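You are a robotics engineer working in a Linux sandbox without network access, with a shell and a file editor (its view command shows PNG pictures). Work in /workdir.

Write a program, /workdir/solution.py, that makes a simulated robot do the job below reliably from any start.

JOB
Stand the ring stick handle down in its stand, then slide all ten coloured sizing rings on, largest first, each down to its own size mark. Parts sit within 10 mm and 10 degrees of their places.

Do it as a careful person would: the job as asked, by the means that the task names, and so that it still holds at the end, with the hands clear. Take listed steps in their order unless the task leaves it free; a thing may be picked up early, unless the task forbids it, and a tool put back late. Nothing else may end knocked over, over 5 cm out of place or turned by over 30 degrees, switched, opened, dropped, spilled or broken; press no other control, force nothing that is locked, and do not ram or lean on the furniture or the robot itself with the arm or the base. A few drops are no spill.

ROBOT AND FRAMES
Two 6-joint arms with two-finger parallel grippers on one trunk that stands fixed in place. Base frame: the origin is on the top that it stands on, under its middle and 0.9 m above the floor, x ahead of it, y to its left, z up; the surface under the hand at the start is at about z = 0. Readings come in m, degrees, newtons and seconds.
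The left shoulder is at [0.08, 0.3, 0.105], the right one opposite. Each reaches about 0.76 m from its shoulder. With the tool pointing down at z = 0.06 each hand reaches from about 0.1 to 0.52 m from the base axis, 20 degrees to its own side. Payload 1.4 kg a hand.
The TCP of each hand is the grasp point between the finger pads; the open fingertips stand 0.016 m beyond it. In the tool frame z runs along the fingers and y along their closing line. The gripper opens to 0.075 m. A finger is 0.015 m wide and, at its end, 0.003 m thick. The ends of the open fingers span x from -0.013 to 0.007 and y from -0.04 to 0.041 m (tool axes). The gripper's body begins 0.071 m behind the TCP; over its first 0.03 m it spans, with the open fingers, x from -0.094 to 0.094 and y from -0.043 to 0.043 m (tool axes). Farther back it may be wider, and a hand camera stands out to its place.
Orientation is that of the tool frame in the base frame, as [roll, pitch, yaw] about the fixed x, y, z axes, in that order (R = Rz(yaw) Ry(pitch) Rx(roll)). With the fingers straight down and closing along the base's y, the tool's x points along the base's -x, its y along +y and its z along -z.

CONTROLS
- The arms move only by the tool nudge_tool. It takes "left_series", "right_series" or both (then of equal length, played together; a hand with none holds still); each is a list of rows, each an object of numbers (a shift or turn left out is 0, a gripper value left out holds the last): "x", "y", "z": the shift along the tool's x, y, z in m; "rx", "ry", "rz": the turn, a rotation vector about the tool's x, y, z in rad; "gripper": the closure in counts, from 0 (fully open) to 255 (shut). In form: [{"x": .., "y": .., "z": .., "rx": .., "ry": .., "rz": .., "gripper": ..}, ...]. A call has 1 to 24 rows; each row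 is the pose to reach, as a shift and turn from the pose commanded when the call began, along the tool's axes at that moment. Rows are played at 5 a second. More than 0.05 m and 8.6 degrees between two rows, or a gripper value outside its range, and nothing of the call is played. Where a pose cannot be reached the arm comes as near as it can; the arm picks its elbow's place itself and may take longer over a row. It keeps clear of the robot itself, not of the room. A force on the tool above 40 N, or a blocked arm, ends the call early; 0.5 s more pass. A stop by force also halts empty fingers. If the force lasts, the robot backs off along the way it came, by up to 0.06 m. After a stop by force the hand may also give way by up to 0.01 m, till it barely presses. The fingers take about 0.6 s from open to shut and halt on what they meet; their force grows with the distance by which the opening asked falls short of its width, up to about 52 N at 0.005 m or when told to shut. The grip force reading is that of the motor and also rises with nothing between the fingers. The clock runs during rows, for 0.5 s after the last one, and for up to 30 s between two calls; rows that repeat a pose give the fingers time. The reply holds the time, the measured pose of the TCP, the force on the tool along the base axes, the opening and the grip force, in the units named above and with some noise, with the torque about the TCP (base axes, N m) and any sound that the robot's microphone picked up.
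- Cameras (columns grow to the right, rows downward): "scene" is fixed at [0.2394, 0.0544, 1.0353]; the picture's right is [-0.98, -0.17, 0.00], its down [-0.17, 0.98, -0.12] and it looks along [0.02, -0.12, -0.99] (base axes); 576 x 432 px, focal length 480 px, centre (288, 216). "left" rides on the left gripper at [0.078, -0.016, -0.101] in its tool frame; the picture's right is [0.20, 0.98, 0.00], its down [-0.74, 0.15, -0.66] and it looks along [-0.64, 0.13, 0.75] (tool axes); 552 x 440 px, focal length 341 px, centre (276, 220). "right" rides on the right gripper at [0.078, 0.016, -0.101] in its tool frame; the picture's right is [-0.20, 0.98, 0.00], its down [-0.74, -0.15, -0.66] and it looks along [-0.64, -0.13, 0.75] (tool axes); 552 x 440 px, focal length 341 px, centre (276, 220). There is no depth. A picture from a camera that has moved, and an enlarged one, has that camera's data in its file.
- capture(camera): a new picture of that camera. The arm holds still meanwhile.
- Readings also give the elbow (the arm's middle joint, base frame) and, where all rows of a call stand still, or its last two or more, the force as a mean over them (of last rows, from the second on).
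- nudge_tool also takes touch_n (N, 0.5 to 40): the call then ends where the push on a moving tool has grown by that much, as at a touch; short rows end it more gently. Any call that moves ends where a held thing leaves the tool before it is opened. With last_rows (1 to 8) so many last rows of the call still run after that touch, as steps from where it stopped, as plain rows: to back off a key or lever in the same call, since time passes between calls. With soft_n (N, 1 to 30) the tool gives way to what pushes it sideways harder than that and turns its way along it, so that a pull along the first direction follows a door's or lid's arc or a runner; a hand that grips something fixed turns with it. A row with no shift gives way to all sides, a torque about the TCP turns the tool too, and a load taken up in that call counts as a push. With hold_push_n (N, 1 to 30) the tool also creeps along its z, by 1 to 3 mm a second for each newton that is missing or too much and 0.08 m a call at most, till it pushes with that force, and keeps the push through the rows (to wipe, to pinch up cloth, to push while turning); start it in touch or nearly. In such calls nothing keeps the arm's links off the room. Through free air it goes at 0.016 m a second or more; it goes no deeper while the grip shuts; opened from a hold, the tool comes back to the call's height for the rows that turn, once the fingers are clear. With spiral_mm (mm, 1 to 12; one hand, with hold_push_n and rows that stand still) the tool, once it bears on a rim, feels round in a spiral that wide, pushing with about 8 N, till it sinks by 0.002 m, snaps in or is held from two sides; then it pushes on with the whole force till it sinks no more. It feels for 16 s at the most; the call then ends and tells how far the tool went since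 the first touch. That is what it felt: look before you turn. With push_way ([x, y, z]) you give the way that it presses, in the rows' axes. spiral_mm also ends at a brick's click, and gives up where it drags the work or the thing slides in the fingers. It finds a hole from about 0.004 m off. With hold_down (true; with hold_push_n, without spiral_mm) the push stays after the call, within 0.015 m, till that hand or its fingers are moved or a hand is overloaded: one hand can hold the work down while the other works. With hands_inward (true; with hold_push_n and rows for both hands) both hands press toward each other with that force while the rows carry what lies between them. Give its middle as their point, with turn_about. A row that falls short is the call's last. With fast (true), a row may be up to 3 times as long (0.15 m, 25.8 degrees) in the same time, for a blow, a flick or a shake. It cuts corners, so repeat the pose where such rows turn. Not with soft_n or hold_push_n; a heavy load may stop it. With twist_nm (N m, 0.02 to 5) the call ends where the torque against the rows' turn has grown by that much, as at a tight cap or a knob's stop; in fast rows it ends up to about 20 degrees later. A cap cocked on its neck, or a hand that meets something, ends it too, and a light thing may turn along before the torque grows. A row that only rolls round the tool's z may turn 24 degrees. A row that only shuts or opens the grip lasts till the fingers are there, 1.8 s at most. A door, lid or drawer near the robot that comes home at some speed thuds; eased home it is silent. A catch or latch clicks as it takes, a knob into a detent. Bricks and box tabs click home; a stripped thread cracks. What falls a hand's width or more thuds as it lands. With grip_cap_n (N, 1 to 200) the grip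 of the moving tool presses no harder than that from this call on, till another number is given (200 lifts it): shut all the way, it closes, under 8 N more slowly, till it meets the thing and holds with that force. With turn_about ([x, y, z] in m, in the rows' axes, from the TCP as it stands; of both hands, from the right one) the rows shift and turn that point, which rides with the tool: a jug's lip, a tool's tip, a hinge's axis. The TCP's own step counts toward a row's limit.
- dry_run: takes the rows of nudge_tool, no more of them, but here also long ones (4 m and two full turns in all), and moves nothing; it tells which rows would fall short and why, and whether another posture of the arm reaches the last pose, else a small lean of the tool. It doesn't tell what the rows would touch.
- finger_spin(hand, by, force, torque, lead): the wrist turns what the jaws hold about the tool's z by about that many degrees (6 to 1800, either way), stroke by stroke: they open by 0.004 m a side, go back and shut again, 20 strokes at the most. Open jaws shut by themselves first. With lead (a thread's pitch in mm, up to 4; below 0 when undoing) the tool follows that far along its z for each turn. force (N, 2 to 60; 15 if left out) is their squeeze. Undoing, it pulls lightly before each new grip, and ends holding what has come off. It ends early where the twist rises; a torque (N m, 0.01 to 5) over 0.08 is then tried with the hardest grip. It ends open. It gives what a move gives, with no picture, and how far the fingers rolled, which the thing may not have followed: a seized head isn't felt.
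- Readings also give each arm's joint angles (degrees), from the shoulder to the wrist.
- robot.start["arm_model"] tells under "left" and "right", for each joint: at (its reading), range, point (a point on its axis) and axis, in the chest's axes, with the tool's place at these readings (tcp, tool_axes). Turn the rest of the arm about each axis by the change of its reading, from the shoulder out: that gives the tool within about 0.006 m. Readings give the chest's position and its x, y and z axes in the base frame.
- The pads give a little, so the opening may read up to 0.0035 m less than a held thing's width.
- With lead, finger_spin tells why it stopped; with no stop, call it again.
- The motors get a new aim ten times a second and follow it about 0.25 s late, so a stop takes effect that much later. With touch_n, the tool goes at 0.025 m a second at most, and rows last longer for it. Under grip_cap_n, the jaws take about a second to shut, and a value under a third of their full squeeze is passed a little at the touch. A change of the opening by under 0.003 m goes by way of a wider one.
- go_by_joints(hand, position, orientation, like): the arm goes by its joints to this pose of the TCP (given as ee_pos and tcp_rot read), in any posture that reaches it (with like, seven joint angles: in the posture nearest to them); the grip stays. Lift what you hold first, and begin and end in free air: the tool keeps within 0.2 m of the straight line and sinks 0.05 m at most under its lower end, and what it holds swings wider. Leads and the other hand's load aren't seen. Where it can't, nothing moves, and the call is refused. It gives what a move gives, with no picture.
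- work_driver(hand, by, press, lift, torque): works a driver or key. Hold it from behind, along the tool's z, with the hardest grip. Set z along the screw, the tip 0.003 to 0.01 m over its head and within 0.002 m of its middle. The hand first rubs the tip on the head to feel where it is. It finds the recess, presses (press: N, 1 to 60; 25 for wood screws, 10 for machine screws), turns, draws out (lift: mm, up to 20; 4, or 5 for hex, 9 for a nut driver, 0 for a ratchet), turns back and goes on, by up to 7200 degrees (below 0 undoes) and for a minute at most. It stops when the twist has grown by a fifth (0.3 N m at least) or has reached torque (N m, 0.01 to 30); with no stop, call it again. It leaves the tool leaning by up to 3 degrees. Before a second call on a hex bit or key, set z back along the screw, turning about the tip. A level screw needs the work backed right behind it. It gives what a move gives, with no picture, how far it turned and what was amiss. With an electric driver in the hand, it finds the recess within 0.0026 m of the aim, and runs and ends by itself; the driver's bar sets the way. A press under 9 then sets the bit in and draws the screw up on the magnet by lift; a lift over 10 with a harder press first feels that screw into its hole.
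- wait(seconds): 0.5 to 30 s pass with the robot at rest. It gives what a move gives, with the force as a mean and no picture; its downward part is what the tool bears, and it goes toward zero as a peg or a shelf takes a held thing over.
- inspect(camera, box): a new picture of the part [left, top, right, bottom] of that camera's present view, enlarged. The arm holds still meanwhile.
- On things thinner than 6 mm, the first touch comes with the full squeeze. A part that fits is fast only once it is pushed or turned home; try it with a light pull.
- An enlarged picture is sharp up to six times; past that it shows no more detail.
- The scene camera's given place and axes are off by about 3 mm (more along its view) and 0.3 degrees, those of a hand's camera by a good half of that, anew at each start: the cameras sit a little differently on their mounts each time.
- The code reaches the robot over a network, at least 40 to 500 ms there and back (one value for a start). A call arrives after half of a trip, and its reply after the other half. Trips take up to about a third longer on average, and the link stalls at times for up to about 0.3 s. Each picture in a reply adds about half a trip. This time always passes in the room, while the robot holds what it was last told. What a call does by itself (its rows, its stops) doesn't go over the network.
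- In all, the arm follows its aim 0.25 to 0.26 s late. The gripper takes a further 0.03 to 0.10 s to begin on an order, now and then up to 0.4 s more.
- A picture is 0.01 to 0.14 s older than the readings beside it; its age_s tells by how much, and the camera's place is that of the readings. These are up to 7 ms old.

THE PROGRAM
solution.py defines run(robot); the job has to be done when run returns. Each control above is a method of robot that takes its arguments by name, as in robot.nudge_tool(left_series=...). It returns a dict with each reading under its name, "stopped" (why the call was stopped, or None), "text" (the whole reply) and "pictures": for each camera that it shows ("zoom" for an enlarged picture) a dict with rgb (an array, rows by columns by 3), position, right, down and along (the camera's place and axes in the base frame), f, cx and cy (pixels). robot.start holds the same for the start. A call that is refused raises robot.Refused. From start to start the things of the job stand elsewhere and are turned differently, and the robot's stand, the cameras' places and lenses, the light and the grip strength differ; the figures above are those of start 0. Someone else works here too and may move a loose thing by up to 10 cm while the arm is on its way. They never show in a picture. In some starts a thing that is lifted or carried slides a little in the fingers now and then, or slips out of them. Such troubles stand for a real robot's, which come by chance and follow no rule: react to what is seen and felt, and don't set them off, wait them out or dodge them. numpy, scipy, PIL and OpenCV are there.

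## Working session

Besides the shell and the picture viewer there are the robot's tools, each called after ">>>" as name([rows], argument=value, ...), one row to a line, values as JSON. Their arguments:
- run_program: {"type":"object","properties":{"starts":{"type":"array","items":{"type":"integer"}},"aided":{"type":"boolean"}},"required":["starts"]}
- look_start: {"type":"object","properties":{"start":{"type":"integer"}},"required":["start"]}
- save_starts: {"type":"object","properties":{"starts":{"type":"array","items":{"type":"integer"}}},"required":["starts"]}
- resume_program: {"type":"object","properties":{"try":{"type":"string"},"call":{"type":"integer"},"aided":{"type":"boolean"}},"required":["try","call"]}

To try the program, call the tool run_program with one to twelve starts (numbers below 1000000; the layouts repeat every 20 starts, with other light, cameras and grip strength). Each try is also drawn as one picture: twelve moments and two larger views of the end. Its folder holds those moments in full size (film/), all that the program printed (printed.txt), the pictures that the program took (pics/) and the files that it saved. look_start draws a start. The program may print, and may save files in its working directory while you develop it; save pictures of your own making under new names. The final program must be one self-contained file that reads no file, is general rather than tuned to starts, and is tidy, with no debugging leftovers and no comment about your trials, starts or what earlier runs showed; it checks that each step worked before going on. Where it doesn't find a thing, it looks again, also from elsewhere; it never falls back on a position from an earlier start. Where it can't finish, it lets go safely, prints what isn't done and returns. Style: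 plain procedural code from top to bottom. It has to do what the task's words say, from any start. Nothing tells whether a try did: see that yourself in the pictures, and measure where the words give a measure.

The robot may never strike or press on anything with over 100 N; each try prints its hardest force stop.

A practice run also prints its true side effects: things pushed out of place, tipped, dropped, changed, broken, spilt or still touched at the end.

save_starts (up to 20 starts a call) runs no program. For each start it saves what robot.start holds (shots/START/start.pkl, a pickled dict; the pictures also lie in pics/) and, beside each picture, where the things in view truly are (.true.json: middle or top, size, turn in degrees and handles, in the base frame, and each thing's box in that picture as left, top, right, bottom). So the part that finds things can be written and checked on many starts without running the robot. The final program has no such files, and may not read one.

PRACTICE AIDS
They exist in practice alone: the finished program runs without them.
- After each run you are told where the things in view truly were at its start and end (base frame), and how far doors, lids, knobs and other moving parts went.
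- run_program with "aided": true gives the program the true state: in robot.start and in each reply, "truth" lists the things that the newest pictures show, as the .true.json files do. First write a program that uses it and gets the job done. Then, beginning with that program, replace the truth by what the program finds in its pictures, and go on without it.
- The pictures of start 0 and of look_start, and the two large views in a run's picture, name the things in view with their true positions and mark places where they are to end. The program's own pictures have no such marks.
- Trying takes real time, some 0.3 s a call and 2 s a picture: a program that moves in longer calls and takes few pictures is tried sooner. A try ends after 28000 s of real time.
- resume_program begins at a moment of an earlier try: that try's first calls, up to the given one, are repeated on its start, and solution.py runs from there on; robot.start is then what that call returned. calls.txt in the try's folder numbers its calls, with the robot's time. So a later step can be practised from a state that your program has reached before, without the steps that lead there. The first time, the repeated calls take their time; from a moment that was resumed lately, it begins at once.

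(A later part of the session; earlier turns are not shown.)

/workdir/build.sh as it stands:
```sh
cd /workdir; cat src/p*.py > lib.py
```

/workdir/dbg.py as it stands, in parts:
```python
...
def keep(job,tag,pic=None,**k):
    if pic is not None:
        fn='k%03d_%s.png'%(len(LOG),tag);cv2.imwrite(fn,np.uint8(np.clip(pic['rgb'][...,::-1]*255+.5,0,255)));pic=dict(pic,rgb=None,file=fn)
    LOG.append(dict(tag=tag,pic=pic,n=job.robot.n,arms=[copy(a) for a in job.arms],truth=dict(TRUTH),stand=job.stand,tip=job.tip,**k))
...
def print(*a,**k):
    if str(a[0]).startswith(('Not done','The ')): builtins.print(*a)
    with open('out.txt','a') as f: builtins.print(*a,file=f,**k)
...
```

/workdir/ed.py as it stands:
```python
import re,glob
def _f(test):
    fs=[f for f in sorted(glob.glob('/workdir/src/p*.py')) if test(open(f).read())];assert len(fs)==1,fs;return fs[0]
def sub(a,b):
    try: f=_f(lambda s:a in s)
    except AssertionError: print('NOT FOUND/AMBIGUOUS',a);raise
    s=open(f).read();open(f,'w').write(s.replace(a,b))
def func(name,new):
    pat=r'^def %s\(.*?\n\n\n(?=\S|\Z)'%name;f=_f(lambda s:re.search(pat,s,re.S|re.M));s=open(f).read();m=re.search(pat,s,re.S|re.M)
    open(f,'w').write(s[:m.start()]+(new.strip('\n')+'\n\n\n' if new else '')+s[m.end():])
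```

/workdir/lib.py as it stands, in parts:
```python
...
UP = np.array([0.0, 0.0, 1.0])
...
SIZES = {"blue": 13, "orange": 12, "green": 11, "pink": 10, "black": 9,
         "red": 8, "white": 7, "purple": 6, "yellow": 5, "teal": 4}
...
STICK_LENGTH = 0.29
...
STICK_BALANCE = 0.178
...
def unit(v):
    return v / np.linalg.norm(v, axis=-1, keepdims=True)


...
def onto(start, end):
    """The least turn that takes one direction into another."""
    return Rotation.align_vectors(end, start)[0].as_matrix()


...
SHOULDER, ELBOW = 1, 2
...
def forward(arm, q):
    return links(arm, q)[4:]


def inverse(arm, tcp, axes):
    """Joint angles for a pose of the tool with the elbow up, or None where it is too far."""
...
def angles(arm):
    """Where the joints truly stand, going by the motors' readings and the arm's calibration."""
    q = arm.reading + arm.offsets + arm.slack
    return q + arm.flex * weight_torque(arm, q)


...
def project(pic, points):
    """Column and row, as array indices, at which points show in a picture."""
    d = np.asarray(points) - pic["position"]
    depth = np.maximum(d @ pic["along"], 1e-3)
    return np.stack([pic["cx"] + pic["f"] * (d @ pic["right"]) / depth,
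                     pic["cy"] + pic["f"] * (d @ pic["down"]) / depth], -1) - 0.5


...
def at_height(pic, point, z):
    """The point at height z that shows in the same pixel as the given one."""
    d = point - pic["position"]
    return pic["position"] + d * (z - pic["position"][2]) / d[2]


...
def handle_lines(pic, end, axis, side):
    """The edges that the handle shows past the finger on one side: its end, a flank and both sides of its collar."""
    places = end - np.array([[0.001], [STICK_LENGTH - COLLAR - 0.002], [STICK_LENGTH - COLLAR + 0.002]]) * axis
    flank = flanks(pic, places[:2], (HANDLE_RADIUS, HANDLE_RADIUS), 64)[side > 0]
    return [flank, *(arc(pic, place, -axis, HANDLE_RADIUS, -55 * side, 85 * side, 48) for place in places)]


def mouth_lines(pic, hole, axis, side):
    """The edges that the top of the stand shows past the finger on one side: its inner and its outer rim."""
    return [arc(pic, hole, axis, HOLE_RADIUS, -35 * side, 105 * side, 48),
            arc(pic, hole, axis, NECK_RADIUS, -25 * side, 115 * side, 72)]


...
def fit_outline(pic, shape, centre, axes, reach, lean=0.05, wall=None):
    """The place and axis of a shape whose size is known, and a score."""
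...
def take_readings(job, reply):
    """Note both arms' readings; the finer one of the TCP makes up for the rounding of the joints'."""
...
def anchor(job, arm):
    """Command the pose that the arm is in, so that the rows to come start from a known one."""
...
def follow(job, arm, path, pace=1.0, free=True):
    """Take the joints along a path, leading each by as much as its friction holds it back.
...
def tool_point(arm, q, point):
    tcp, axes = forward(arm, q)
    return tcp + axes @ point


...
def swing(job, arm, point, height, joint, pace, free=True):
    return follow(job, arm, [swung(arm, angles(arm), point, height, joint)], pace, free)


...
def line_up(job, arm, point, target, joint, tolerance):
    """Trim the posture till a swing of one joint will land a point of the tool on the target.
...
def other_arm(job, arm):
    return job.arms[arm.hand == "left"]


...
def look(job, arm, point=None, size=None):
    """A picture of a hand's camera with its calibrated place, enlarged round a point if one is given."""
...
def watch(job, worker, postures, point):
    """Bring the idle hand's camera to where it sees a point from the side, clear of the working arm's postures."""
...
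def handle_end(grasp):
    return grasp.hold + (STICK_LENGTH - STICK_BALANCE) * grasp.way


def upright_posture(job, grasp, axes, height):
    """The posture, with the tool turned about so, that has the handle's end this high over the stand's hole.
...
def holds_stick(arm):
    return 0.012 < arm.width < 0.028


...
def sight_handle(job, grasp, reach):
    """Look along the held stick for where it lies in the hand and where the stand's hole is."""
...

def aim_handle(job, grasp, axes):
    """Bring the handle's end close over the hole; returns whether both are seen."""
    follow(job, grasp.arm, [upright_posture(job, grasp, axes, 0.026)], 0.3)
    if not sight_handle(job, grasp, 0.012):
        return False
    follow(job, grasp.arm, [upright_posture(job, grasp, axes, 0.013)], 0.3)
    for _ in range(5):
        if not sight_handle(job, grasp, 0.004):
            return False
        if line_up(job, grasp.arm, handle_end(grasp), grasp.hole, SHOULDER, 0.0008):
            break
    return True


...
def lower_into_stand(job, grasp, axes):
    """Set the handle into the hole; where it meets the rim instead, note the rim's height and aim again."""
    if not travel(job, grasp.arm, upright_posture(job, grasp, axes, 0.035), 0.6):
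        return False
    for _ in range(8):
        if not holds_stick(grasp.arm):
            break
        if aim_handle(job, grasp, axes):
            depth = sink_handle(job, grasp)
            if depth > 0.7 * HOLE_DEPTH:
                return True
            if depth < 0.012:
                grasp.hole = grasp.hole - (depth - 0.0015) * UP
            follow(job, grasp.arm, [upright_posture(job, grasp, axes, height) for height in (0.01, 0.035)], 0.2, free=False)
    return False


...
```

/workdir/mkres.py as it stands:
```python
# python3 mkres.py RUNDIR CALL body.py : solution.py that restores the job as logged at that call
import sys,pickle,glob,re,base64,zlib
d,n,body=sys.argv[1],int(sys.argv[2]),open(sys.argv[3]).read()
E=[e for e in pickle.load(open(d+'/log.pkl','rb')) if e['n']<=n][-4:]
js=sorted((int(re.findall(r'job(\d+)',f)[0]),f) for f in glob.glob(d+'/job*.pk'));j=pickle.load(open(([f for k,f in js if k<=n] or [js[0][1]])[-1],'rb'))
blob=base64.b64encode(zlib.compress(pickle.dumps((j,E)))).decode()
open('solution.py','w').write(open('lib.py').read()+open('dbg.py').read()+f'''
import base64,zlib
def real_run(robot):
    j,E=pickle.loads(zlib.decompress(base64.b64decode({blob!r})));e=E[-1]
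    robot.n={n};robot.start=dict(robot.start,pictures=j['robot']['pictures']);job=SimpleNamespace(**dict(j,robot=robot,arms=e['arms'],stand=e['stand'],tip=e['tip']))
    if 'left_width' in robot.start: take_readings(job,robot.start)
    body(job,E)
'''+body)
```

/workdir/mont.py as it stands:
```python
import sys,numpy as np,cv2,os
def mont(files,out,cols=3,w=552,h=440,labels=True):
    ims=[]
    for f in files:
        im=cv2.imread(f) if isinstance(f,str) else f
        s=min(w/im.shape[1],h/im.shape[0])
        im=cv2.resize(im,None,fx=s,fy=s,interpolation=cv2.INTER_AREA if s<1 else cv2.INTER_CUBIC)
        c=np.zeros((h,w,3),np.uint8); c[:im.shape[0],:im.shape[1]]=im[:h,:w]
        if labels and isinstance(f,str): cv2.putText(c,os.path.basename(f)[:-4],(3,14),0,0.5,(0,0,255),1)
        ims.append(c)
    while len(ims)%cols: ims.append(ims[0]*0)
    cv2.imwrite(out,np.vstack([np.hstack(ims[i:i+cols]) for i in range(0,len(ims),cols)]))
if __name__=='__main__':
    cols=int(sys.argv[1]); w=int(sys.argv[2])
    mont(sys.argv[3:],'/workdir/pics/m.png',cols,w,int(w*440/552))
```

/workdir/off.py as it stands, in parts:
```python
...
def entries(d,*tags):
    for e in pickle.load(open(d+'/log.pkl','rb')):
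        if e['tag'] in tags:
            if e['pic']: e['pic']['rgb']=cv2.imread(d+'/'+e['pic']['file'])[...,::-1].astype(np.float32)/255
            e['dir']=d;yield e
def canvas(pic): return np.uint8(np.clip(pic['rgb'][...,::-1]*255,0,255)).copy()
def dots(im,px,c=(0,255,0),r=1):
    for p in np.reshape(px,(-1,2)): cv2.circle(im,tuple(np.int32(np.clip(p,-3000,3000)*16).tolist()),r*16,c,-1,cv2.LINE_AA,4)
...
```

View /workdir/pics/m.png

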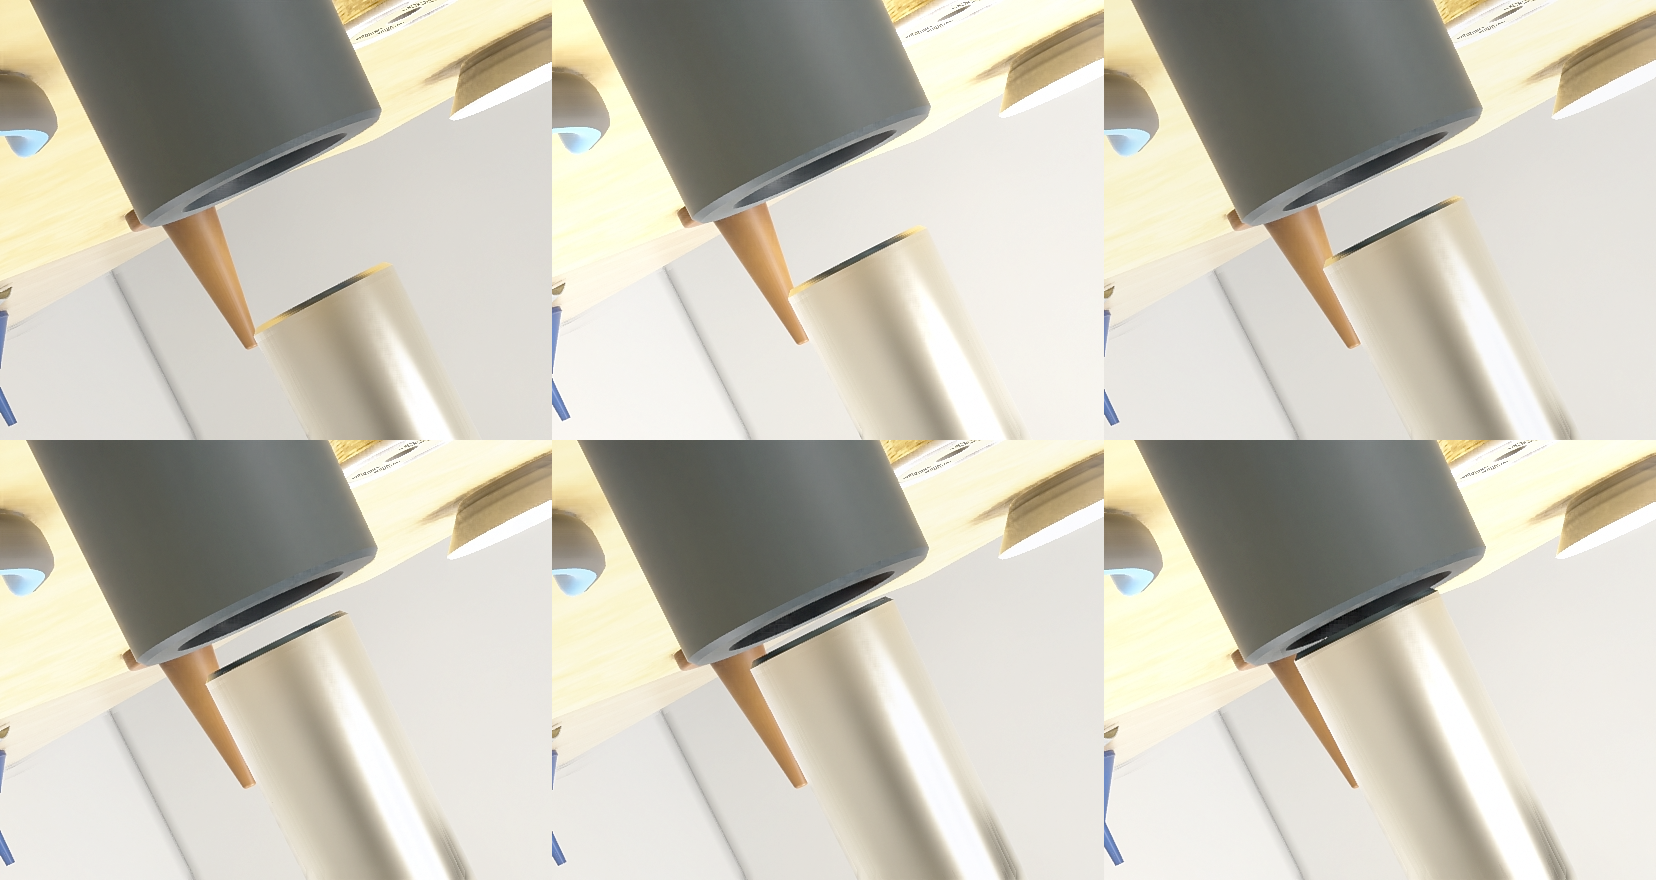

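```bash
cd /workdir && cat > s1.py <<'E'
from off import *
import sys
ims=[]
S=list(entries(sys.argv[1],'side'))
print('side way',unit(S[0]['hole']-S[0]['pic']['position']))
for e in list(entries(sys.argv[1],'own')):
    p=e['pic'];arm=max(e['arms'],key=lambda a:a.weight)
    end,way,s1=fit_outline(p,partial(handle_lines,side=arm.side),e['end'],[e['way']],.004,.02)
    hole,_,s2=fit_outline(dict(p,rgb=3*p['rgb']),partial(mouth_lines,side=arm.side),e['hole'],[UP],.004,.01)
    print(unit(e['hole']-p['position']),np.linalg.norm(e['hole']-p['position']).round(3),(end-e['end'])*1e3,(hole-e['hole'])*1e3,(end-hole)*1e3,round(s1,2),round(s2,2),way)
    im=canvas(dict(p,rgb=p['rgb']**.5));dots(im,project(p,np.vstack(handle_lines(p,end,way,arm.side)))[::4]);dots(im,project(p,np.vstack(mouth_lines(p,hole,UP,arm.side)))[::4],(0,0,255));ims.append(im)
mont.mont([ims[i] for i in (0,3,4,5)],'pics/m.png',2,828,660)
E
python3 s1.py runs/025_start51
```

```text
side way [ 0.671  0.737 -0.078]
[ 0.049 -0.208 -0.977] 0.258 [-0.079  0.729  3.501] [ 0.049 -0.263 -2.394] [ 2.171  1.979 22.769] 0.73 0.66 [ 0.008  0.018 -1.   ]
[ 0.033 -0.221 -0.975] 0.253 [-0.013  0.869  4.084] [ 0.157 -0.476 -2.925] [ 1.987  2.22  18.243] 0.72 0.63 [-0.01   0.008 -1.   ]
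[ 0.019 -0.234 -0.972] 0.248 [0.041 0.914 4.119] [ 0.268 -0.816 -2.639] [ 1.537  2.15  12.61 ] 0.71 0.62 [-0.029 -0.003 -1.   ]
[ 0.008 -0.244 -0.97 ] 0.243 [0.066 0.828 3.696] [ 0.358 -0.821 -1.992] [1.281 1.887 7.355] 0.71 0.62 [-0.042 -0.011 -0.999]
[ 0.002 -0.25  -0.968] 0.241 [0.174 1.117 4.997] [ 0.429 -0.782 -1.849] [1.031 1.994 6.288] 0.7 0.64 [-0.048 -0.016 -0.999]
[-0.007 -0.26  -0.966] 0.239 [0.066 0.679 2.943] [ 0.612 -0.496 -1.408] [ 1.12  -0.098  1.661] 0.7 0.63 [-0.056 -0.028 -0.998]
[-0.014 -0.272 -0.962] 0.238 [-0.261 -0.426 -1.507] [ 0.48  -0.503 -2.024] [ 1.886 -4.325 -2.365] 0.73 0.59 [-0.065 -0.049 -0.997]
```

View /workdir/pics/m.png

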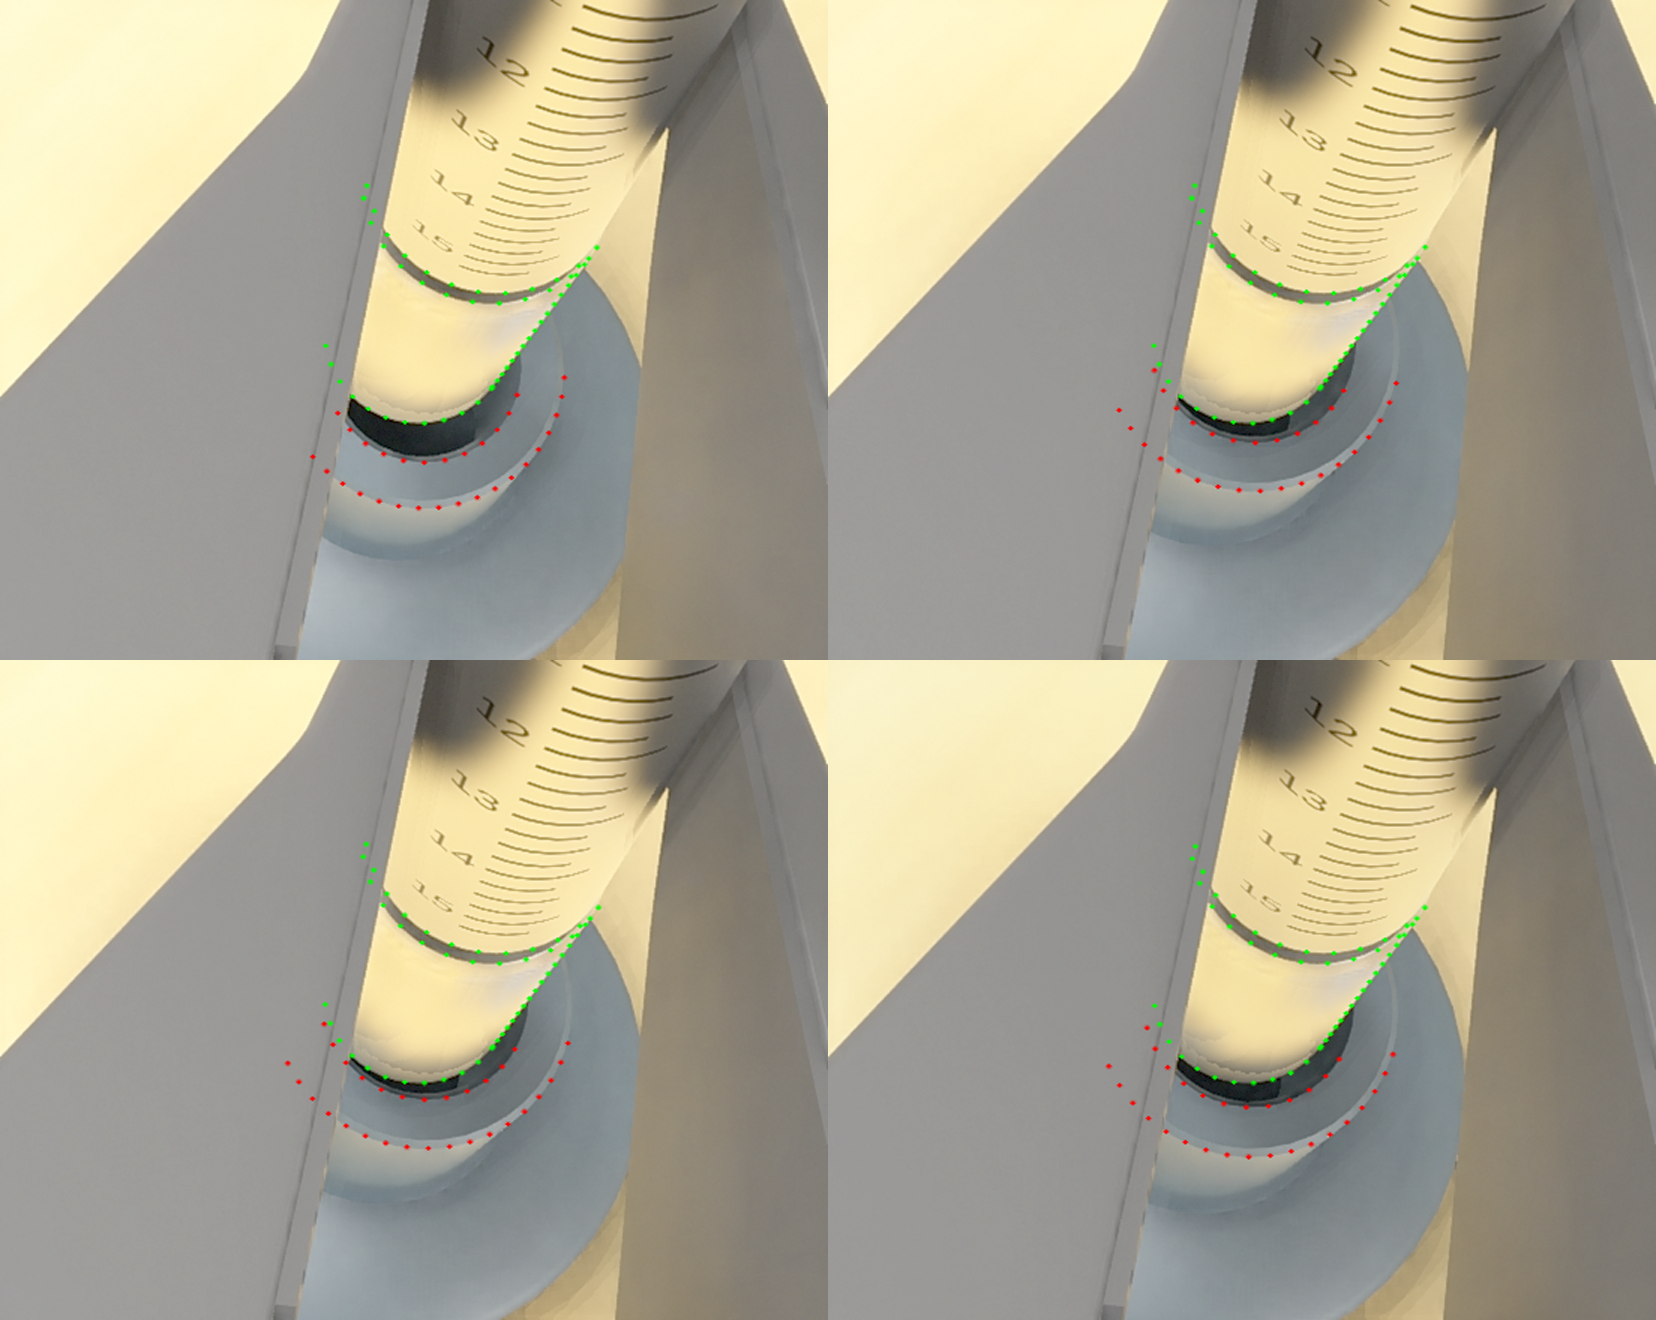

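```bash
cd /workdir && python3 - <<'E'
from ed import *
func('aim_handle','''
def aim_handle(job, grasp, axes, short):
    """Bring the handle's end close over the hole; returns whether both are seen.

    Where the end brushes the rim, the wrist gives way and carries it outward, so it is aimed a little short.
    """
    follow(job, grasp.arm, [upright_posture(job, grasp, axes, 0.026)], 0.3)
    if not sight_handle(job, grasp, 0.012):
        return False
    follow(job, grasp.arm, [upright_posture(job, grasp, axes, 0.013)], 0.3)
    outward = unit(axes[:, 2] * [1, 1, 0])
    for _ in range(5):
        if not sight_handle(job, grasp, 0.004):
            return False
        if line_up(job, grasp.arm, handle_end(grasp), grasp.hole - short * outward, SHOULDER, 0.0008):
            break
    return True
''')
sub('''    for _ in range(8):
        if not holds_stick(grasp.arm):
            break
        if aim_handle(job, grasp, axes):''','''    for short in (0.001, 0.002, 0.003, 0.0) * 2:
        if not holds_stick(grasp.arm):
            break
        if aim_handle(job, grasp, axes, short):''')
E
sh build.sh && cat > b2.py <<'E'
def body(job,E):
    e=E[-1];job.tip=None;job.loose=list(SIZES)
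    arm=max(job.arms,key=lambda a:a.weight);end,way,hole=e['fit'];tcp,axes=forward(arm,angles(arm))
    g0=SimpleNamespace(arm=arm,way=way@axes,hole=at_height(e['pic'],hole,e['hole'][2]));g0.hold=(end-tcp)@axes-(STICK_LENGTH-STICK_BALANCE)*g0.way
    for short in (.001,.001,.002,.003,.004,.001):
        g=copy(g0);print('SHORT',short)
        follow(job,arm,[upright_posture(job,g,axes,.035)],.3)
        aim_handle(job,g,axes,short)
        swing(job, arm, handle_end(g), g.hole[2] - 0.01, SHOULDER, 0.08, free=False)
        look(job,arm,g.hole,.09)
        print('   IN',(tool_point(arm,angles(arm),handle_end(g))-g.hole)*1e3,TRUTH['ring stick']['foot_top_z'],TRUTH['ring stick stand']['centre'])
        swing(job, arm, handle_end(g), g.hole[2] + 0.015, SHOULDER, 0.08, free=False)
E
python3 mkres.py runs/022_start51 145 b2.py
```

```text
(no output)
```

>>> resume_program(try="022_start51", call=145, aided=true)

```text
start 51: the program ran to its end; ended at 419 s after 108 calls; force stops 0; side effects: ring stick is still touched; picture: runs/026_start51/film.png
truly, at the start (base frame, m): ring stick stand middle [0.385, 0.271, 0.03], turned 8.0 degrees; ring stick middle [0.487, 0.064, 0.01], turned 90.0 degrees; black sizing ring middle [0.263, 0.36, 0.01], turned -121.0 degrees; blue sizing ring middle [0.449, 0.167, 0.004], turned -137.0 degrees; purple sizing ring middle [0.345, 0.121, 0.004], turned 145.0 degrees; green sizing ring middle [0.237, 0.27, 0.01], turned -82.0 degrees; teal sizing ring middle [0.367, -0.061, 0.004], turned -169.0 degrees; white sizing ring middle [0.415, -0.205, 0.004], turned -113.0 degrees; orange sizing ring middle [0.3, 0.049, 0.004], turned 90.0 degrees; red sizing ring middle [0.316, -0.005, 0.004], turned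 115.0 degrees; pink sizing ring middle [0.22, 0.059, 0.01], turned 99.0 degrees; stone bead middle [0.507, 0.228, 0.003], turned -94.0 degrees; ring size board middle [0.251, 0.278, 0.003], turned -88.0 degrees; wire nippers handle middle [0.555, 0.376, 0.007], turned to 20.0 degrees (shut 20.0, open 0.0); wire nippers middle [0.575, 0.345, 0.007], turned -142.0 degrees; chain-nose pliers handle middle [0.584, -0.251, 0.005], turned to 34.0 degrees (shut 34.0, open 0.0)
truly, at the end (base frame, m): ring stick stand middle [0.385, 0.271, 0.03], turned 8.0 degrees; ring stick middle [0.385, 0.276, 0.224], turned -157.0 degrees; black sizing ring middle [0.263, 0.36, 0.01], turned -121.0 degrees; blue sizing ring middle [0.449, 0.167, 0.004], turned -137.0 degrees; purple sizing ring middle [0.345, 0.121, 0.004], turned 145.0 degrees; green sizing ring middle [0.237, 0.27, 0.01], turned -82.0 degrees; teal sizing ring middle [0.367, -0.061, 0.004], turned -169.0 degrees; white sizing ring middle [0.415, -0.205, 0.004], turned -113.0 degrees; orange sizing ring middle [0.3, 0.049, 0.004], turned 90.0 degrees; yellow sizing ring middle [0.266, -0.23, 0.004], turned -169.0 degrees; red sizing ring middle [0.316, -0.005, 0.004], turned 115.0 degrees; pink sizing ring middle [0.22, 0.059, 0.01], turned 99.0 degrees; ring size board middle [0.251, 0.278, 0.003], turned -88.0 degrees; stone bead middle [0.507, 0.228, 0.003], turned -94.0 degrees; wire nippers handle middle [0.555, 0.376, 0.007], turned to 20.0 degrees (shut 20.0, open 0.0); wire nippers middle [0.575, 0.345, 0.007], turned -142.0 degrees
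truly, parts that move: wire nippers handle turns from 20 (shut) to 0 (open) degrees: 20 at the start, 20 to 20 on the way, 20 at the end; chain-nose pliers handle turns from 34 (shut) to 0 (open) degrees: 34 at the start, 34 to 34 on the way, 34 at the end
```

```bash
cd /workdir && grep -E "SHORT|IN |line_up" runs/026_start51/out.txt | cut -c1-140
```

```text
SHORT 0.001
      line_up [3.1 1.2 2.3 1.2 1.1 0.8 0.3]
      line_up [0.6]
   IN [-0.678 -1.337 -3.558] [0.059, 0.35] [0.385, 0.271, 0.03]
SHORT 0.001
      line_up [3.5 0.7 1.7 1.3 0.3]
      line_up [0.5]
   IN [ 1.225 -1.825 -2.665] [0.059, 0.351] [0.385, 0.271, 0.03]
SHORT 0.002
      line_up [4.  0.8 1.8 1.8 1.6 0.5]
      line_up [0.4]
   IN [-0.428 -1.713 -3.573] [0.057, 0.349] [0.385, 0.271, 0.03]
SHORT 0.003
      line_up [2.8 2.  0.4]
      line_up [1.5 0.6 0.6 0.2]
      line_up [0.7]
   IN [-0.939  0.031 -3.127] [0.06, 0.351] [0.385, 0.271, 0.03]
SHORT 0.004
      line_up [4.2 2.3 1.2 1.1 1.3 0.9 1.  1.5 0.6 0.1]
      line_up [2.6 2.2 1.  1.7 2.4 1.4 1.3 0.9 1.1 2.4 1.8 1.7]
      line_up [0.9 1.6 0.8 1.4 1.5 0.2]
      line_up [0.4]
   IN [-0.992 -0.258 -2.27 ] [0.06, 0.351] [0.385, 0.271, 0.03]
SHORT 0.001
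      line_up [1.  0.5 0.4]
      line_up [0.9 0.9 0.2]
      line_up [0.3]
   IN [ 2.008 -2.148 -1.812] [0.06, 0.351] [0.385, 0.271, 0.03]
```

```bash
cd /workdir && cat > b2.py <<'E'
def body(job,E):
    e=E[-1];job.tip=None;job.loose=list(SIZES)
    arm=max(job.arms,key=lambda a:a.weight);end,way,hole=e['fit'];tcp,axes=forward(arm,angles(arm))
    g0=SimpleNamespace(arm=arm,way=way@axes,hole=at_height(e['pic'],hole,e['hole'][2]));g0.hold=(end-tcp)@axes-(STICK_LENGTH-STICK_BALANCE)*g0.way
    for short in (.001,-.002,.004,0):
        g=copy(g0);print('SHORT',short)
        def st(t):
            look(job,arm,g.hole,.09)
            print('   IN',t,job.robot.last['clock'],(tool_point(arm,angles(arm),handle_end(g))-g.hole)*1e3,TRUTH['ring stick']['foot_top_z'],TRUTH['ring stick']['tilt'],TRUTH['ring stick stand']['centre'])
        follow(job,arm,[upright_posture(job,g,axes,h) for h in (.01,.035)],.2,free=False)
        aim_handle(job,g,axes,short)
        swing(job, arm, handle_end(g), g.hole[2] - 0.004, SHOULDER, 0.08, free=False);st('swing')
        r=job.robot.nudge_tool(**{arm.hand+'_series':[{}]*2},hold_push_n=4,spiral_mm=5,push_way=g.way.tolist());take_readings(job,r);print('IN ',r['text'][:400].replace('\n','|'))
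        anchor(job,arm);st('spiral')
E
python3 mkres.py runs/022_start51 145 b2.py
```

```text
(no output)
```

>>> resume_program(try="022_start51", call=145, aided=true)

```text
start 51: the program ran to its end; ended at 363 s after 39 calls; force stops 0; side effects: ring stick is still touched; picture: runs/027_start51/film.png
truly, at the start (base frame, m): ring stick stand middle [0.385, 0.271, 0.03], turned 8.0 degrees; ring stick middle [0.487, 0.064, 0.01], turned 90.0 degrees; black sizing ring middle [0.263, 0.36, 0.01], turned -121.0 degrees; blue sizing ring middle [0.449, 0.167, 0.004], turned -137.0 degrees; purple sizing ring middle [0.345, 0.121, 0.004], turned 145.0 degrees; green sizing ring middle [0.237, 0.27, 0.01], turned -82.0 degrees; teal sizing ring middle [0.367, -0.061, 0.004], turned -169.0 degrees; white sizing ring middle [0.415, -0.205, 0.004], turned -113.0 degrees; orange sizing ring middle [0.3, 0.049, 0.004], turned 90.0 degrees; red sizing ring middle [0.316, -0.005, 0.004], turned 115.0 degrees; pink sizing ring middle [0.22, 0.059, 0.01], turned 99.0 degrees; stone bead middle [0.507, 0.228, 0.003], turned -94.0 degrees; ring size board middle [0.251, 0.278, 0.003], turned -88.0 degrees; wire nippers handle middle [0.555, 0.376, 0.007], turned to 20.0 degrees (shut 20.0, open 0.0); wire nippers middle [0.575, 0.345, 0.007], turned -142.0 degrees; chain-nose pliers handle middle [0.584, -0.251, 0.005], turned to 34.0 degrees (shut 34.0, open 0.0)
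truly, at the end (base frame, m): ring stick stand middle [0.386, 0.271, 0.03], turned 8.0 degrees; ring stick middle [0.394, 0.257, 0.146], turned -155.0 degrees; black sizing ring middle [0.263, 0.36, 0.01], turned -121.0 degrees; blue sizing ring middle [0.449, 0.167, 0.004], turned -137.0 degrees; purple sizing ring middle [0.345, 0.121, 0.004], turned 145.0 degrees; green sizing ring middle [0.237, 0.27, 0.01], turned -82.0 degrees; teal sizing ring middle [0.367, -0.061, 0.004], turned -169.0 degrees; white sizing ring middle [0.415, -0.205, 0.004], turned -113.0 degrees; orange sizing ring middle [0.3, 0.049, 0.004], turned 90.0 degrees; yellow sizing ring middle [0.266, -0.23, 0.004], turned -169.0 degrees; red sizing ring middle [0.316, -0.005, 0.004], turned 115.0 degrees; pink sizing ring middle [0.22, 0.059, 0.01], turned 99.0 degrees; ring size board middle [0.251, 0.278, 0.003], turned -88.0 degrees; stone bead middle [0.507, 0.228, 0.003], turned -94.0 degrees; wire nippers handle middle [0.555, 0.376, 0.007], turned to 20.0 degrees (shut 20.0, open 0.0); wire nippers middle [0.575, 0.345, 0.007], turned -142.0 degrees
truly, parts that move: wire nippers handle turns from 20 (shut) to 0 (open) degrees: 20 at the start, 20 to 20 on the way, 20 at the end; chain-nose pliers handle turns from 34 (shut) to 0 (open) degrees: 34 at the start, 34 to 34 on the way, 34 at the end
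```

```bash
cd /workdir && grep -E "SHORT|IN |STOP" runs/027_start51/out.txt | cut -c1-400; cat runs/027_start51/printed.txt
```

```text
SHORT 0.001
   IN swing 258.7 [-0.825  0.799 -1.764] [0.061, 0.352] 3 [0.385, 0.271, 0.03]
IN  clock: 277.1|left_ee_pos: [0.3885, 0.2907, 0.1727]|left_tcp_rot: [167.2, -69.3, -47.4]|left_force: [-2.5, -6.6, 5.3]|left_mean force: [0.49, 0.71, 3.72]|left_torque: [0.03, 0.09, -0.03]|left_width: 0.0217|left_grip_force: 55.7|left_joint angles: [-29.8, 7.1, 0.0, 121.1, 54.1, 20.1, 92.3]|left_elbow: [0.1081, 0.327, 0.3647]|right_ee_pos: [0.079, -0.507, 0.2583]|right_tcp_rot: [178.9, 32.4, 89.7
   IN spiral 278.0 [ 8.656 -8.345 -2.5  ] [0.06, 0.351] 3 [0.386, 0.271, 0.03]
SHORT -0.002
   IN swing 290.6 [ 0.322 -7.37  -2.218] [0.059, 0.351] 9 [0.386, 0.271, 0.03]
   STOPPED 166 stopped in row 2 (left hand): it sank and bears again, or is held from two sides; the commanded pose is now the measured one
IN  clock: 301.5|left_ee_pos: [0.4013, 0.2791, 0.1627]|left_tcp_rot: [158.2, -65.1, -39.8]|left_force: [-1.3, -0.5, 0.5]|left_mean force: [0.64, 1.86, 3.06]|left_torque: [0.05, -0.01, -0.02]|left_width: 0.0217|left_grip_force: 55.9|left_joint angles: [-26.3, 8.5, 0.0, 119.7, 51.6, 23.1, 100.1]|left_elbow: [0.1136, 0.3291, 0.3658]|right_ee_pos: [0.079, -0.507, 0.2584]|right_tcp_rot: [178.9, 32.4, 8
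   IN spiral 302.4 [ 11.079 -19.212 -14.434] [0.047, 0.339] 8 [0.386, 0.271, 0.03]
SHORT 0.004
   IN swing 314.9 [-3.054 -3.94  -1.733] [0.059, 0.351] 9 [0.386, 0.271, 0.03]
IN  clock: 333.8|left_ee_pos: [0.3867, 0.2834, 0.1725]|left_tcp_rot: [164.3, -69.0, -45.2]|left_force: [3.5, -1.6, 4.2]|left_mean force: [0.17, 0.8, 3.76]|left_torque: [0.0, -0.13, 0.04]|left_width: 0.0217|left_grip_force: 55.7|left_joint angles: [-28.7, 6.2, 0.0, 122.1, 53.5, 20.2, 94.1]|left_elbow: [0.1015, 0.3205, 0.3665]|right_ee_pos: [0.079, -0.507, 0.2584]|right_tcp_rot: [178.9, 32.4, 89.7]|
   IN spiral 334.6 [  5.021 -16.869  -2.701] [0.059, 0.351] 8 [0.386, 0.271, 0.03]
SHORT 0
   IN swing 345.7 [-3.132 -6.497 -2.988] [0.076, 0.363] 16 [0.386, 0.271, 0.03]
IN  clock: 362.1|left_ee_pos: [0.3848, 0.2826, 0.1254]|left_tcp_rot: [171.7, -63.4, -51.1]|left_force: [-1.8, 2.7, 3.8]|left_mean force: [-0.48, 1.55, 2.22]|left_torque: [0.05, 0.06, -0.05]|left_width: 0.0217|left_grip_force: 56.0|left_joint angles: [-28.1, 7.2, 0.0, 128.6, 41.3, 26.3, 97.4]|left_elbow: [0.1063, 0.3244, 0.3657]|right_ee_pos: [0.079, -0.507, 0.2584]|right_tcp_rot: [178.9, 32.4, 89.
   IN spiral 362.9 [ -2.804  -5.123 -71.514] [0.015, 0.279] 31 [0.386, 0.271, 0.03]
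```

```bash
cd /workdir && cat > b2.py <<'E'
def upright_posture(job, grasp, axes, height, out=0):
    o=unit(axes[:, 2] * [1, 1, 0])
    up = unit(job.stand + 0.16 * (UP+grasp.lean*o) - grasp.hole)
    axes = onto(axes @ grasp.way, -up) @ axes
    return inverse(grasp.arm, grasp.hole + height * UP + out*o - axes @ handle_end(grasp), axes)
def aim_handle(job, grasp, axes, short,side):
    follow(job, grasp.arm, [upright_posture(job, grasp, axes, 0.026)], 0.3)
    if not sight_handle(job, grasp, 0.012):
        return False
    follow(job, grasp.arm, [upright_posture(job, grasp, axes, 0.013,-short)], 0.3)
    outward = unit(axes[:, 2] * [1, 1, 0])
    for _ in range(5):
        if not sight_handle(job, grasp, 0.004):
            return False
        if line_up(job, grasp.arm, handle_end(grasp), grasp.hole - short * outward+side*np.cross(UP,outward), SHOULDER, 0.0008):
            break
    return True
def body(job,E):
    e=E[-1];job.tip=None;job.loose=list(SIZES)
    arm=max(job.arms,key=lambda a:a.weight);end,way,hole=e['fit'];tcp,axes=forward(arm,angles(arm))
    g0=SimpleNamespace(arm=arm,way=way@axes,hole=at_height(e['pic'],hole,e['hole'][2]),lean=.1);g0.hold=(end-tcp)@axes-(STICK_LENGTH-STICK_BALANCE)*g0.way
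    print(watch(job,arm,[arm.reading],job.stand+.01*UP));o=other_arm(job,arm)
    for short,side in ((.0025,0),(.0025,.0015),(.0025,-.0015),(.001,0),(.004,0)):
        g=copy(g0);print('SHORT',short,side)
        def st(t):
            keep(job,'side',look(job,o,job.stand+.005*UP,.05))
            print('   IN',t,job.robot.last['clock'],(tool_point(arm,angles(arm),handle_end(g))-g.hole)*1e3,TRUTH['ring stick']['foot_top_z'],TRUTH['ring stick']['tilt'],TRUTH['ring stick stand']['centre'])
        follow(job,arm,[upright_posture(job,g,axes,h) for h in (.01,.035)],.2,free=False)
        aim_handle(job,g,axes,short,side)
        swing(job, arm, handle_end(g), g.hole[2] - 0.005, SHOULDER, 0.08, free=False);st('swing')
        ax=forward(arm,angles(arm))[1]
        follow(job,arm,[inverse(arm,g.hole-.007*UP+.002*unit(ax[:,2]*[1,1,0])-ax@handle_end(g),ax)],.1,free=False);st('push')
        swing(job, arm, handle_end(g), g.hole[2] + 0.015, SHOULDER, 0.08, free=False)
E
python3 mkres.py runs/022_start51 145 b2.py
```

```text
(no output)
```

>>> resume_program(try="022_start51", call=145, aided=true)

```text
start 51: the program ran to its end; ended at 403 s after 90 calls; force stops 0; side effects: ring stick is still touched; picture: runs/028_start51/film.png
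truly, at the start (base frame, m): ring stick stand middle [0.385, 0.271, 0.03], turned 8.0 degrees; ring stick middle [0.487, 0.064, 0.01], turned 90.0 degrees; black sizing ring middle [0.263, 0.36, 0.01], turned -121.0 degrees; blue sizing ring middle [0.449, 0.167, 0.004], turned -137.0 degrees; purple sizing ring middle [0.345, 0.121, 0.004], turned 145.0 degrees; green sizing ring middle [0.237, 0.27, 0.01], turned -82.0 degrees; teal sizing ring middle [0.367, -0.061, 0.004], turned -169.0 degrees; white sizing ring middle [0.415, -0.205, 0.004], turned -113.0 degrees; orange sizing ring middle [0.3, 0.049, 0.004], turned 90.0 degrees; red sizing ring middle [0.316, -0.005, 0.004], turned 115.0 degrees; pink sizing ring middle [0.22, 0.059, 0.01], turned 99.0 degrees; stone bead middle [0.507, 0.228, 0.003], turned -94.0 degrees; ring size board middle [0.251, 0.278, 0.003], turned -88.0 degrees; wire nippers handle middle [0.555, 0.376, 0.007], turned to 20.0 degrees (shut 20.0, open 0.0); wire nippers middle [0.575, 0.345, 0.007], turned -142.0 degrees; chain-nose pliers handle middle [0.584, -0.251, 0.005], turned to 34.0 degrees (shut 34.0, open 0.0)
truly, at the end (base frame, m): ring stick stand middle [0.386, 0.271, 0.03], turned 8.0 degrees; ring stick middle [0.396, 0.263, 0.219], turned -157.0 degrees; black sizing ring middle [0.263, 0.36, 0.01], turned -121.0 degrees; blue sizing ring middle [0.449, 0.167, 0.004], turned -137.0 degrees; purple sizing ring middle [0.345, 0.121, 0.004], turned 145.0 degrees; green sizing ring middle [0.237, 0.27, 0.01], turned -82.0 degrees; teal sizing ring middle [0.367, -0.061, 0.004], turned -169.0 degrees; white sizing ring middle [0.415, -0.205, 0.004], turned -113.0 degrees; orange sizing ring middle [0.3, 0.049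, 0.004], turned 90.0 degrees; yellow sizing ring middle [0.266, -0.23, 0.004], turned -169.0 degrees; red sizing ring middle [0.316, -0.005, 0.004], turned 115.0 degrees; pink sizing ring middle [0.22, 0.059, 0.01], turned 99.0 degrees; ring size board middle [0.251, 0.278, 0.003], turned -88.0 degrees; ring size board middle [0.211, -0.065, 0.003], turned -87.0 degrees; stone bead middle [0.507, 0.228, 0.003], turned -94.0 degrees; wire nippers handle middle [0.555, 0.376, 0.007], turned to 20.0 degrees (shut 20.0, open 0.0)
truly, parts that move: wire nippers handle turns from 20 (shut) to 0 (open) degrees: 20 at the start, 20 to 20 on the way, 20 at the end; chain-nose pliers handle turns from 34 (shut) to 0 (open) degrees: 34 at the start, 34 to 34 on the way, 34 at the end
```

```bash
cd /workdir && grep -E "SHORT|IN |STOP" runs/028_start51/out.txt | cut -c1-400; cat runs/028_start51/printed.txt;  cat > s1.py <<'E'
from off import *
import sys
ims=[]
for e in entries(sys.argv[1],'side'):
    p=e['pic'];im=canvas(dict(p,rgb=p['rgb']**.7))[::-1,::-1];ims.append(im)
mont.mont(ims[:10:2]+ims[1:10:2],'pics/m.png',5,368,293)
E
python3 s1.py runs/028_start51
```

```text
SHORT 0.0025 0
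   IN swing 270.1 [0.827 0.947 0.414] [0.054, 0.346] 6 [0.385, 0.271, 0.03]
   IN push 272.7 [ 1.683 -0.948 -5.982] [0.048, 0.34] 6 [0.385, 0.271, 0.03]
SHORT 0.0025 0.0015
   IN swing 302.2 [ 0.166  2.487 -1.439] [0.059, 0.351] 6 [0.385, 0.271, 0.03]
   IN push 305.3 [ 0.281 -1.803 -4.726] [0.056, 0.348] 6 [0.385, 0.271, 0.03]
SHORT 0.0025 -0.0015
   IN swing 327.5 [-3.015  1.179 -2.36 ] [0.058, 0.351] 6 [0.385, 0.271, 0.03]
   IN push 330.9 [ 0.879 -1.208 -7.16 ] [0.053, 0.346] 7 [0.385, 0.271, 0.03]
SHORT 0.001 0
   IN swing 365.6 [ 0.273  0.182 -2.211] [0.059, 0.351] 5 [0.385, 0.271, 0.03]
   IN push 368.9 [ 3.133 -3.483 -2.38 ] [0.059, 0.351] 6 [0.386, 0.271, 0.03]
SHORT 0.004 0
   IN swing 396.4 [0.557 1.704 1.203] [0.059, 0.351] 5 [0.386, 0.271, 0.03]
   IN push 399.3 [ 4.643 -3.812  0.832] [0.059, 0.351] 6 [0.386, 0.271, 0.03]
```

View /workdir/pics/m.png

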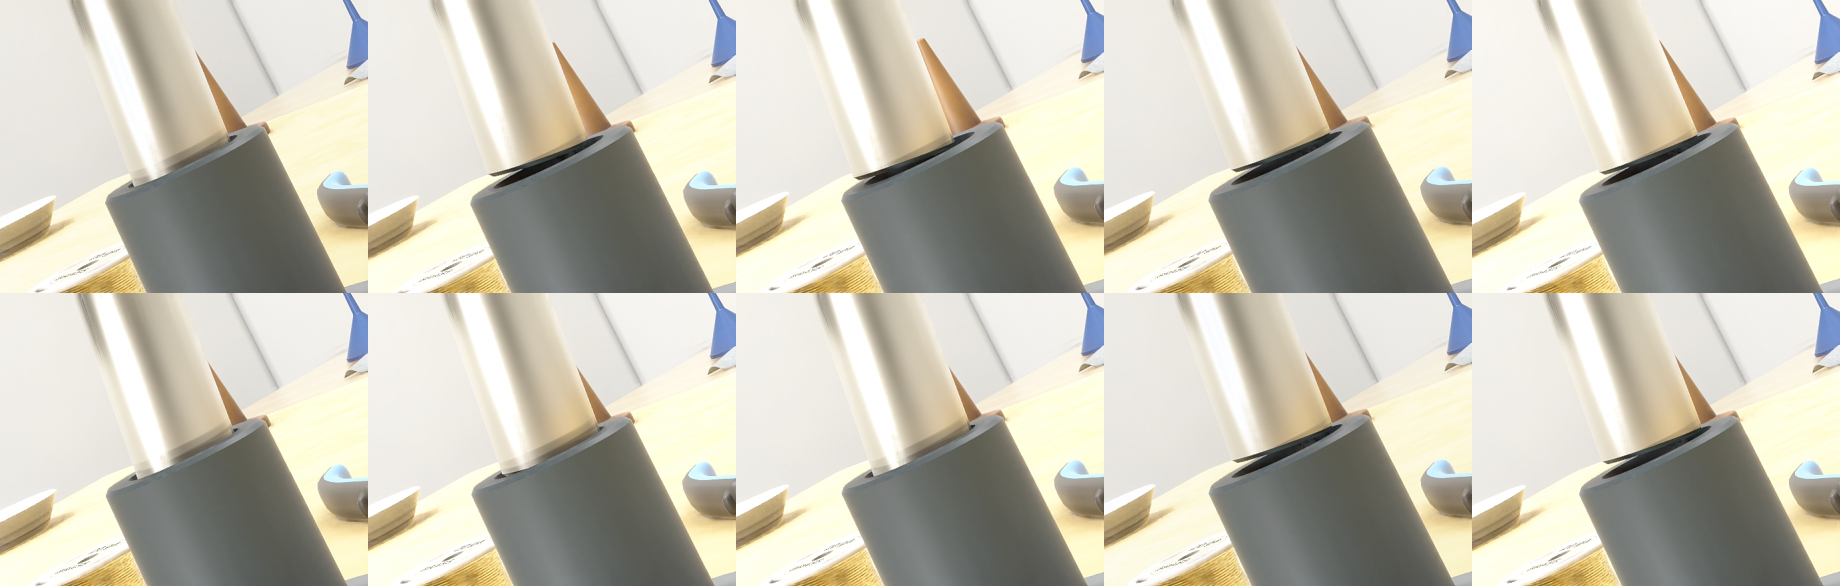

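```bash
cd /workdir && sed -n '/SHORT 0.001 0/,$p' runs/028_start51/out.txt | cut -c1-150 | sed 's/  */ /g'
```

```text
SHORT 0.001 0
 handle 198 [0.74 0.56] [-2.8 4. -2.5] 3.0 [-1.1 4.9 0. ] [0.089, 0.38] 0.085
 handle 200 [0.75 0.74] [0.1 0.4 3.1] 0.2 [-1.2 2.9 0. ] [0.077, 0.368] 0.075
 tap [ 0. 0. 0. -0.54 -0.7 -0. ] [ 0. 0. 0. -2.43 -2.92 0. ] [-0.03 -0. 0. -0.3 -0.69 -0. ]
 tap [ 0. 0. 0. -0.24 -0.18 -0. ] [ 0. 0. 0. -2.04 -1.64 0. ] [-0.01 -0.04 0.01 -0.47 -0.01 -0.01]
 tap [ 0. 0. 0. 0.2 -0.17 0. ] [ 0. 0. 0. 1.6 -2.07 0. ] [ 0. 0.02 0.01 -0. -0.19 0. ]
 tap [ 0. -0. 0. 0.2 0. 0. ] [0. 0. 0. 2.09 0. 0. ] [ 0. -0. -0.04 0.48 -0.01 0.01]
 tap [-0. 0. 0. -0.22 0. -0. ] [ 0. 0. 0. -1.64 0. 0. ] [-0.08 -0.02 -0.01 -0.19 0.05 -0. ]
 tap [ 0. 0. 0. -0. -0.16 0. ] [ 0. 0. 0. 0. -2.01 0. ] [-0.04 -0.03 -0.01 0. -0.01 -0. ]
 tap [ 0. 0. 0. 0. -0.21 0. ] [ 0. 0. 0. 0. -2.57 0. ] [-0. 0.03 -0.01 0.03 -0.33 -0.01]
 line_up [3. 1. 1.2 0.9 1. 0.5 0.7 0.3]
 handle 208 [0.75 0.73] [0. 0.3 1.4] 0.1 [-0.8 3.6 0. ] [0.081, 0.372] 0.08
 tap [-0. -0. 0. -0.14 0.17 -0. ] [ 0. 0. 0. -1.49 1.59 0. ] [ 0.01 0.01 -0.05 -0.33 -0.01 0.01]
 tap [-0. -0. 0. 0.23 0.18 0. ] [0. 0. 0. 1.75 2.08 0. ] [ 0.01 -0.03 0.01 0.08 0.03 0.01]
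 tap [-0. -0. 0. 0.15 0.15 0. ] [0. 0. 0. 1.78 2.44 0. ] [-0.05 -0.02 0.01 0.41 -0.01 -0. ]
 tap [-0. -0. 0. -0.24 0.1 -0. ] [ 0. 0. 0. -1.45 2.76 0. ] [ 0.01 0.02 0. -0.31 0.01 0. ]
 line_up [0.9 1. 0.7 1.2 0.3]
 handle 213 [0.76 0.73] [-0.1 -0.2 -1.5] 0.1 [-0.8 3.8 0. ] [0.081, 0.373] 0.079
 line_up [0.7]
 IN swing 365.6 [ 0.273 0.182 -2.211] [0.059, 0.351] 5 [0.385, 0.271, 0.03]
 IN push 368.9 [ 3.133 -3.483 -2.38 ] [0.059, 0.351] 6 [0.386, 0.271, 0.03]
SHORT 0.004 0
 handle 221 [0.71 0.46] [-4.6 8. 1.7] 5.0 [-1.5 4.4 0. ] [0.089, 0.38] 0.089
 handle 223 [0.77 0.57] [0. 0.4 3. ] 0.3 [-1.2 2.8 0. ] [0.075, 0.366] 0.077
 tap [ 0. 0. 0. -0.32 -0.62 -0. ] [ 0. 0. 0. -1.87 -2.72 0. ] [-0.14 0.05 0.03 -0.5 -0.47 -0.1 ]
 tap [ 0. 0. 0. 0.21 -0.41 0. ] [ 0. 0. 0. 1.6 -2.41 0. ] [-0.05 -0.03 -0.05 0.19 -0.31 0. ]
 tap [ 0. 0. 0. 0.1 -0.2 0. ] [ 0. 0. 0. 1.38 -2.03 0. ] [-0.02 0. 0. 0.09 -0.1 0. ]
 tap [ 0. 0. 0. 0. -0.15 0. ] [ 0. 0. 0. 0. -2.05 0. ] [ 0. 0.01 0. -0. -0.1 0. ]
 line_up [2. 1.7 0.8 0.5 0.3]
 handle 228 [0.77 0.74] [0. 0. 0.1] 0.0 [-0.5 3.6 0. ] [0.078, 0.369] 0.08
 tap [-0. -0. 0. -0.18 0.07 -0. ] [ 0. 0. 0. -1.26 1.36 0. ] [ 0. -0.04 0.02 -0.12 0.01 -0.03]
 line_up [0.9 0.5]
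 handle 230 [0.77 0.7 ] [-0. 0.1 0.3] 0.0 [-0.8 3.5 0. ] [0.078, 0.37] 0.08
 line_up [0.2]
 IN swing 396.4 [0.557 1.704 1.203] [0.059, 0.351] 5 [0.386, 0.271, 0.03]
 IN push 399.3 [ 4.643 -3.812 0.832] [0.059, 0.351] 6 [0.386, 0.271, 0.03]
cpu 18.208265108
END [-117, -131, -138, -152, -166, -185, -199, -212, -226, -239]
```

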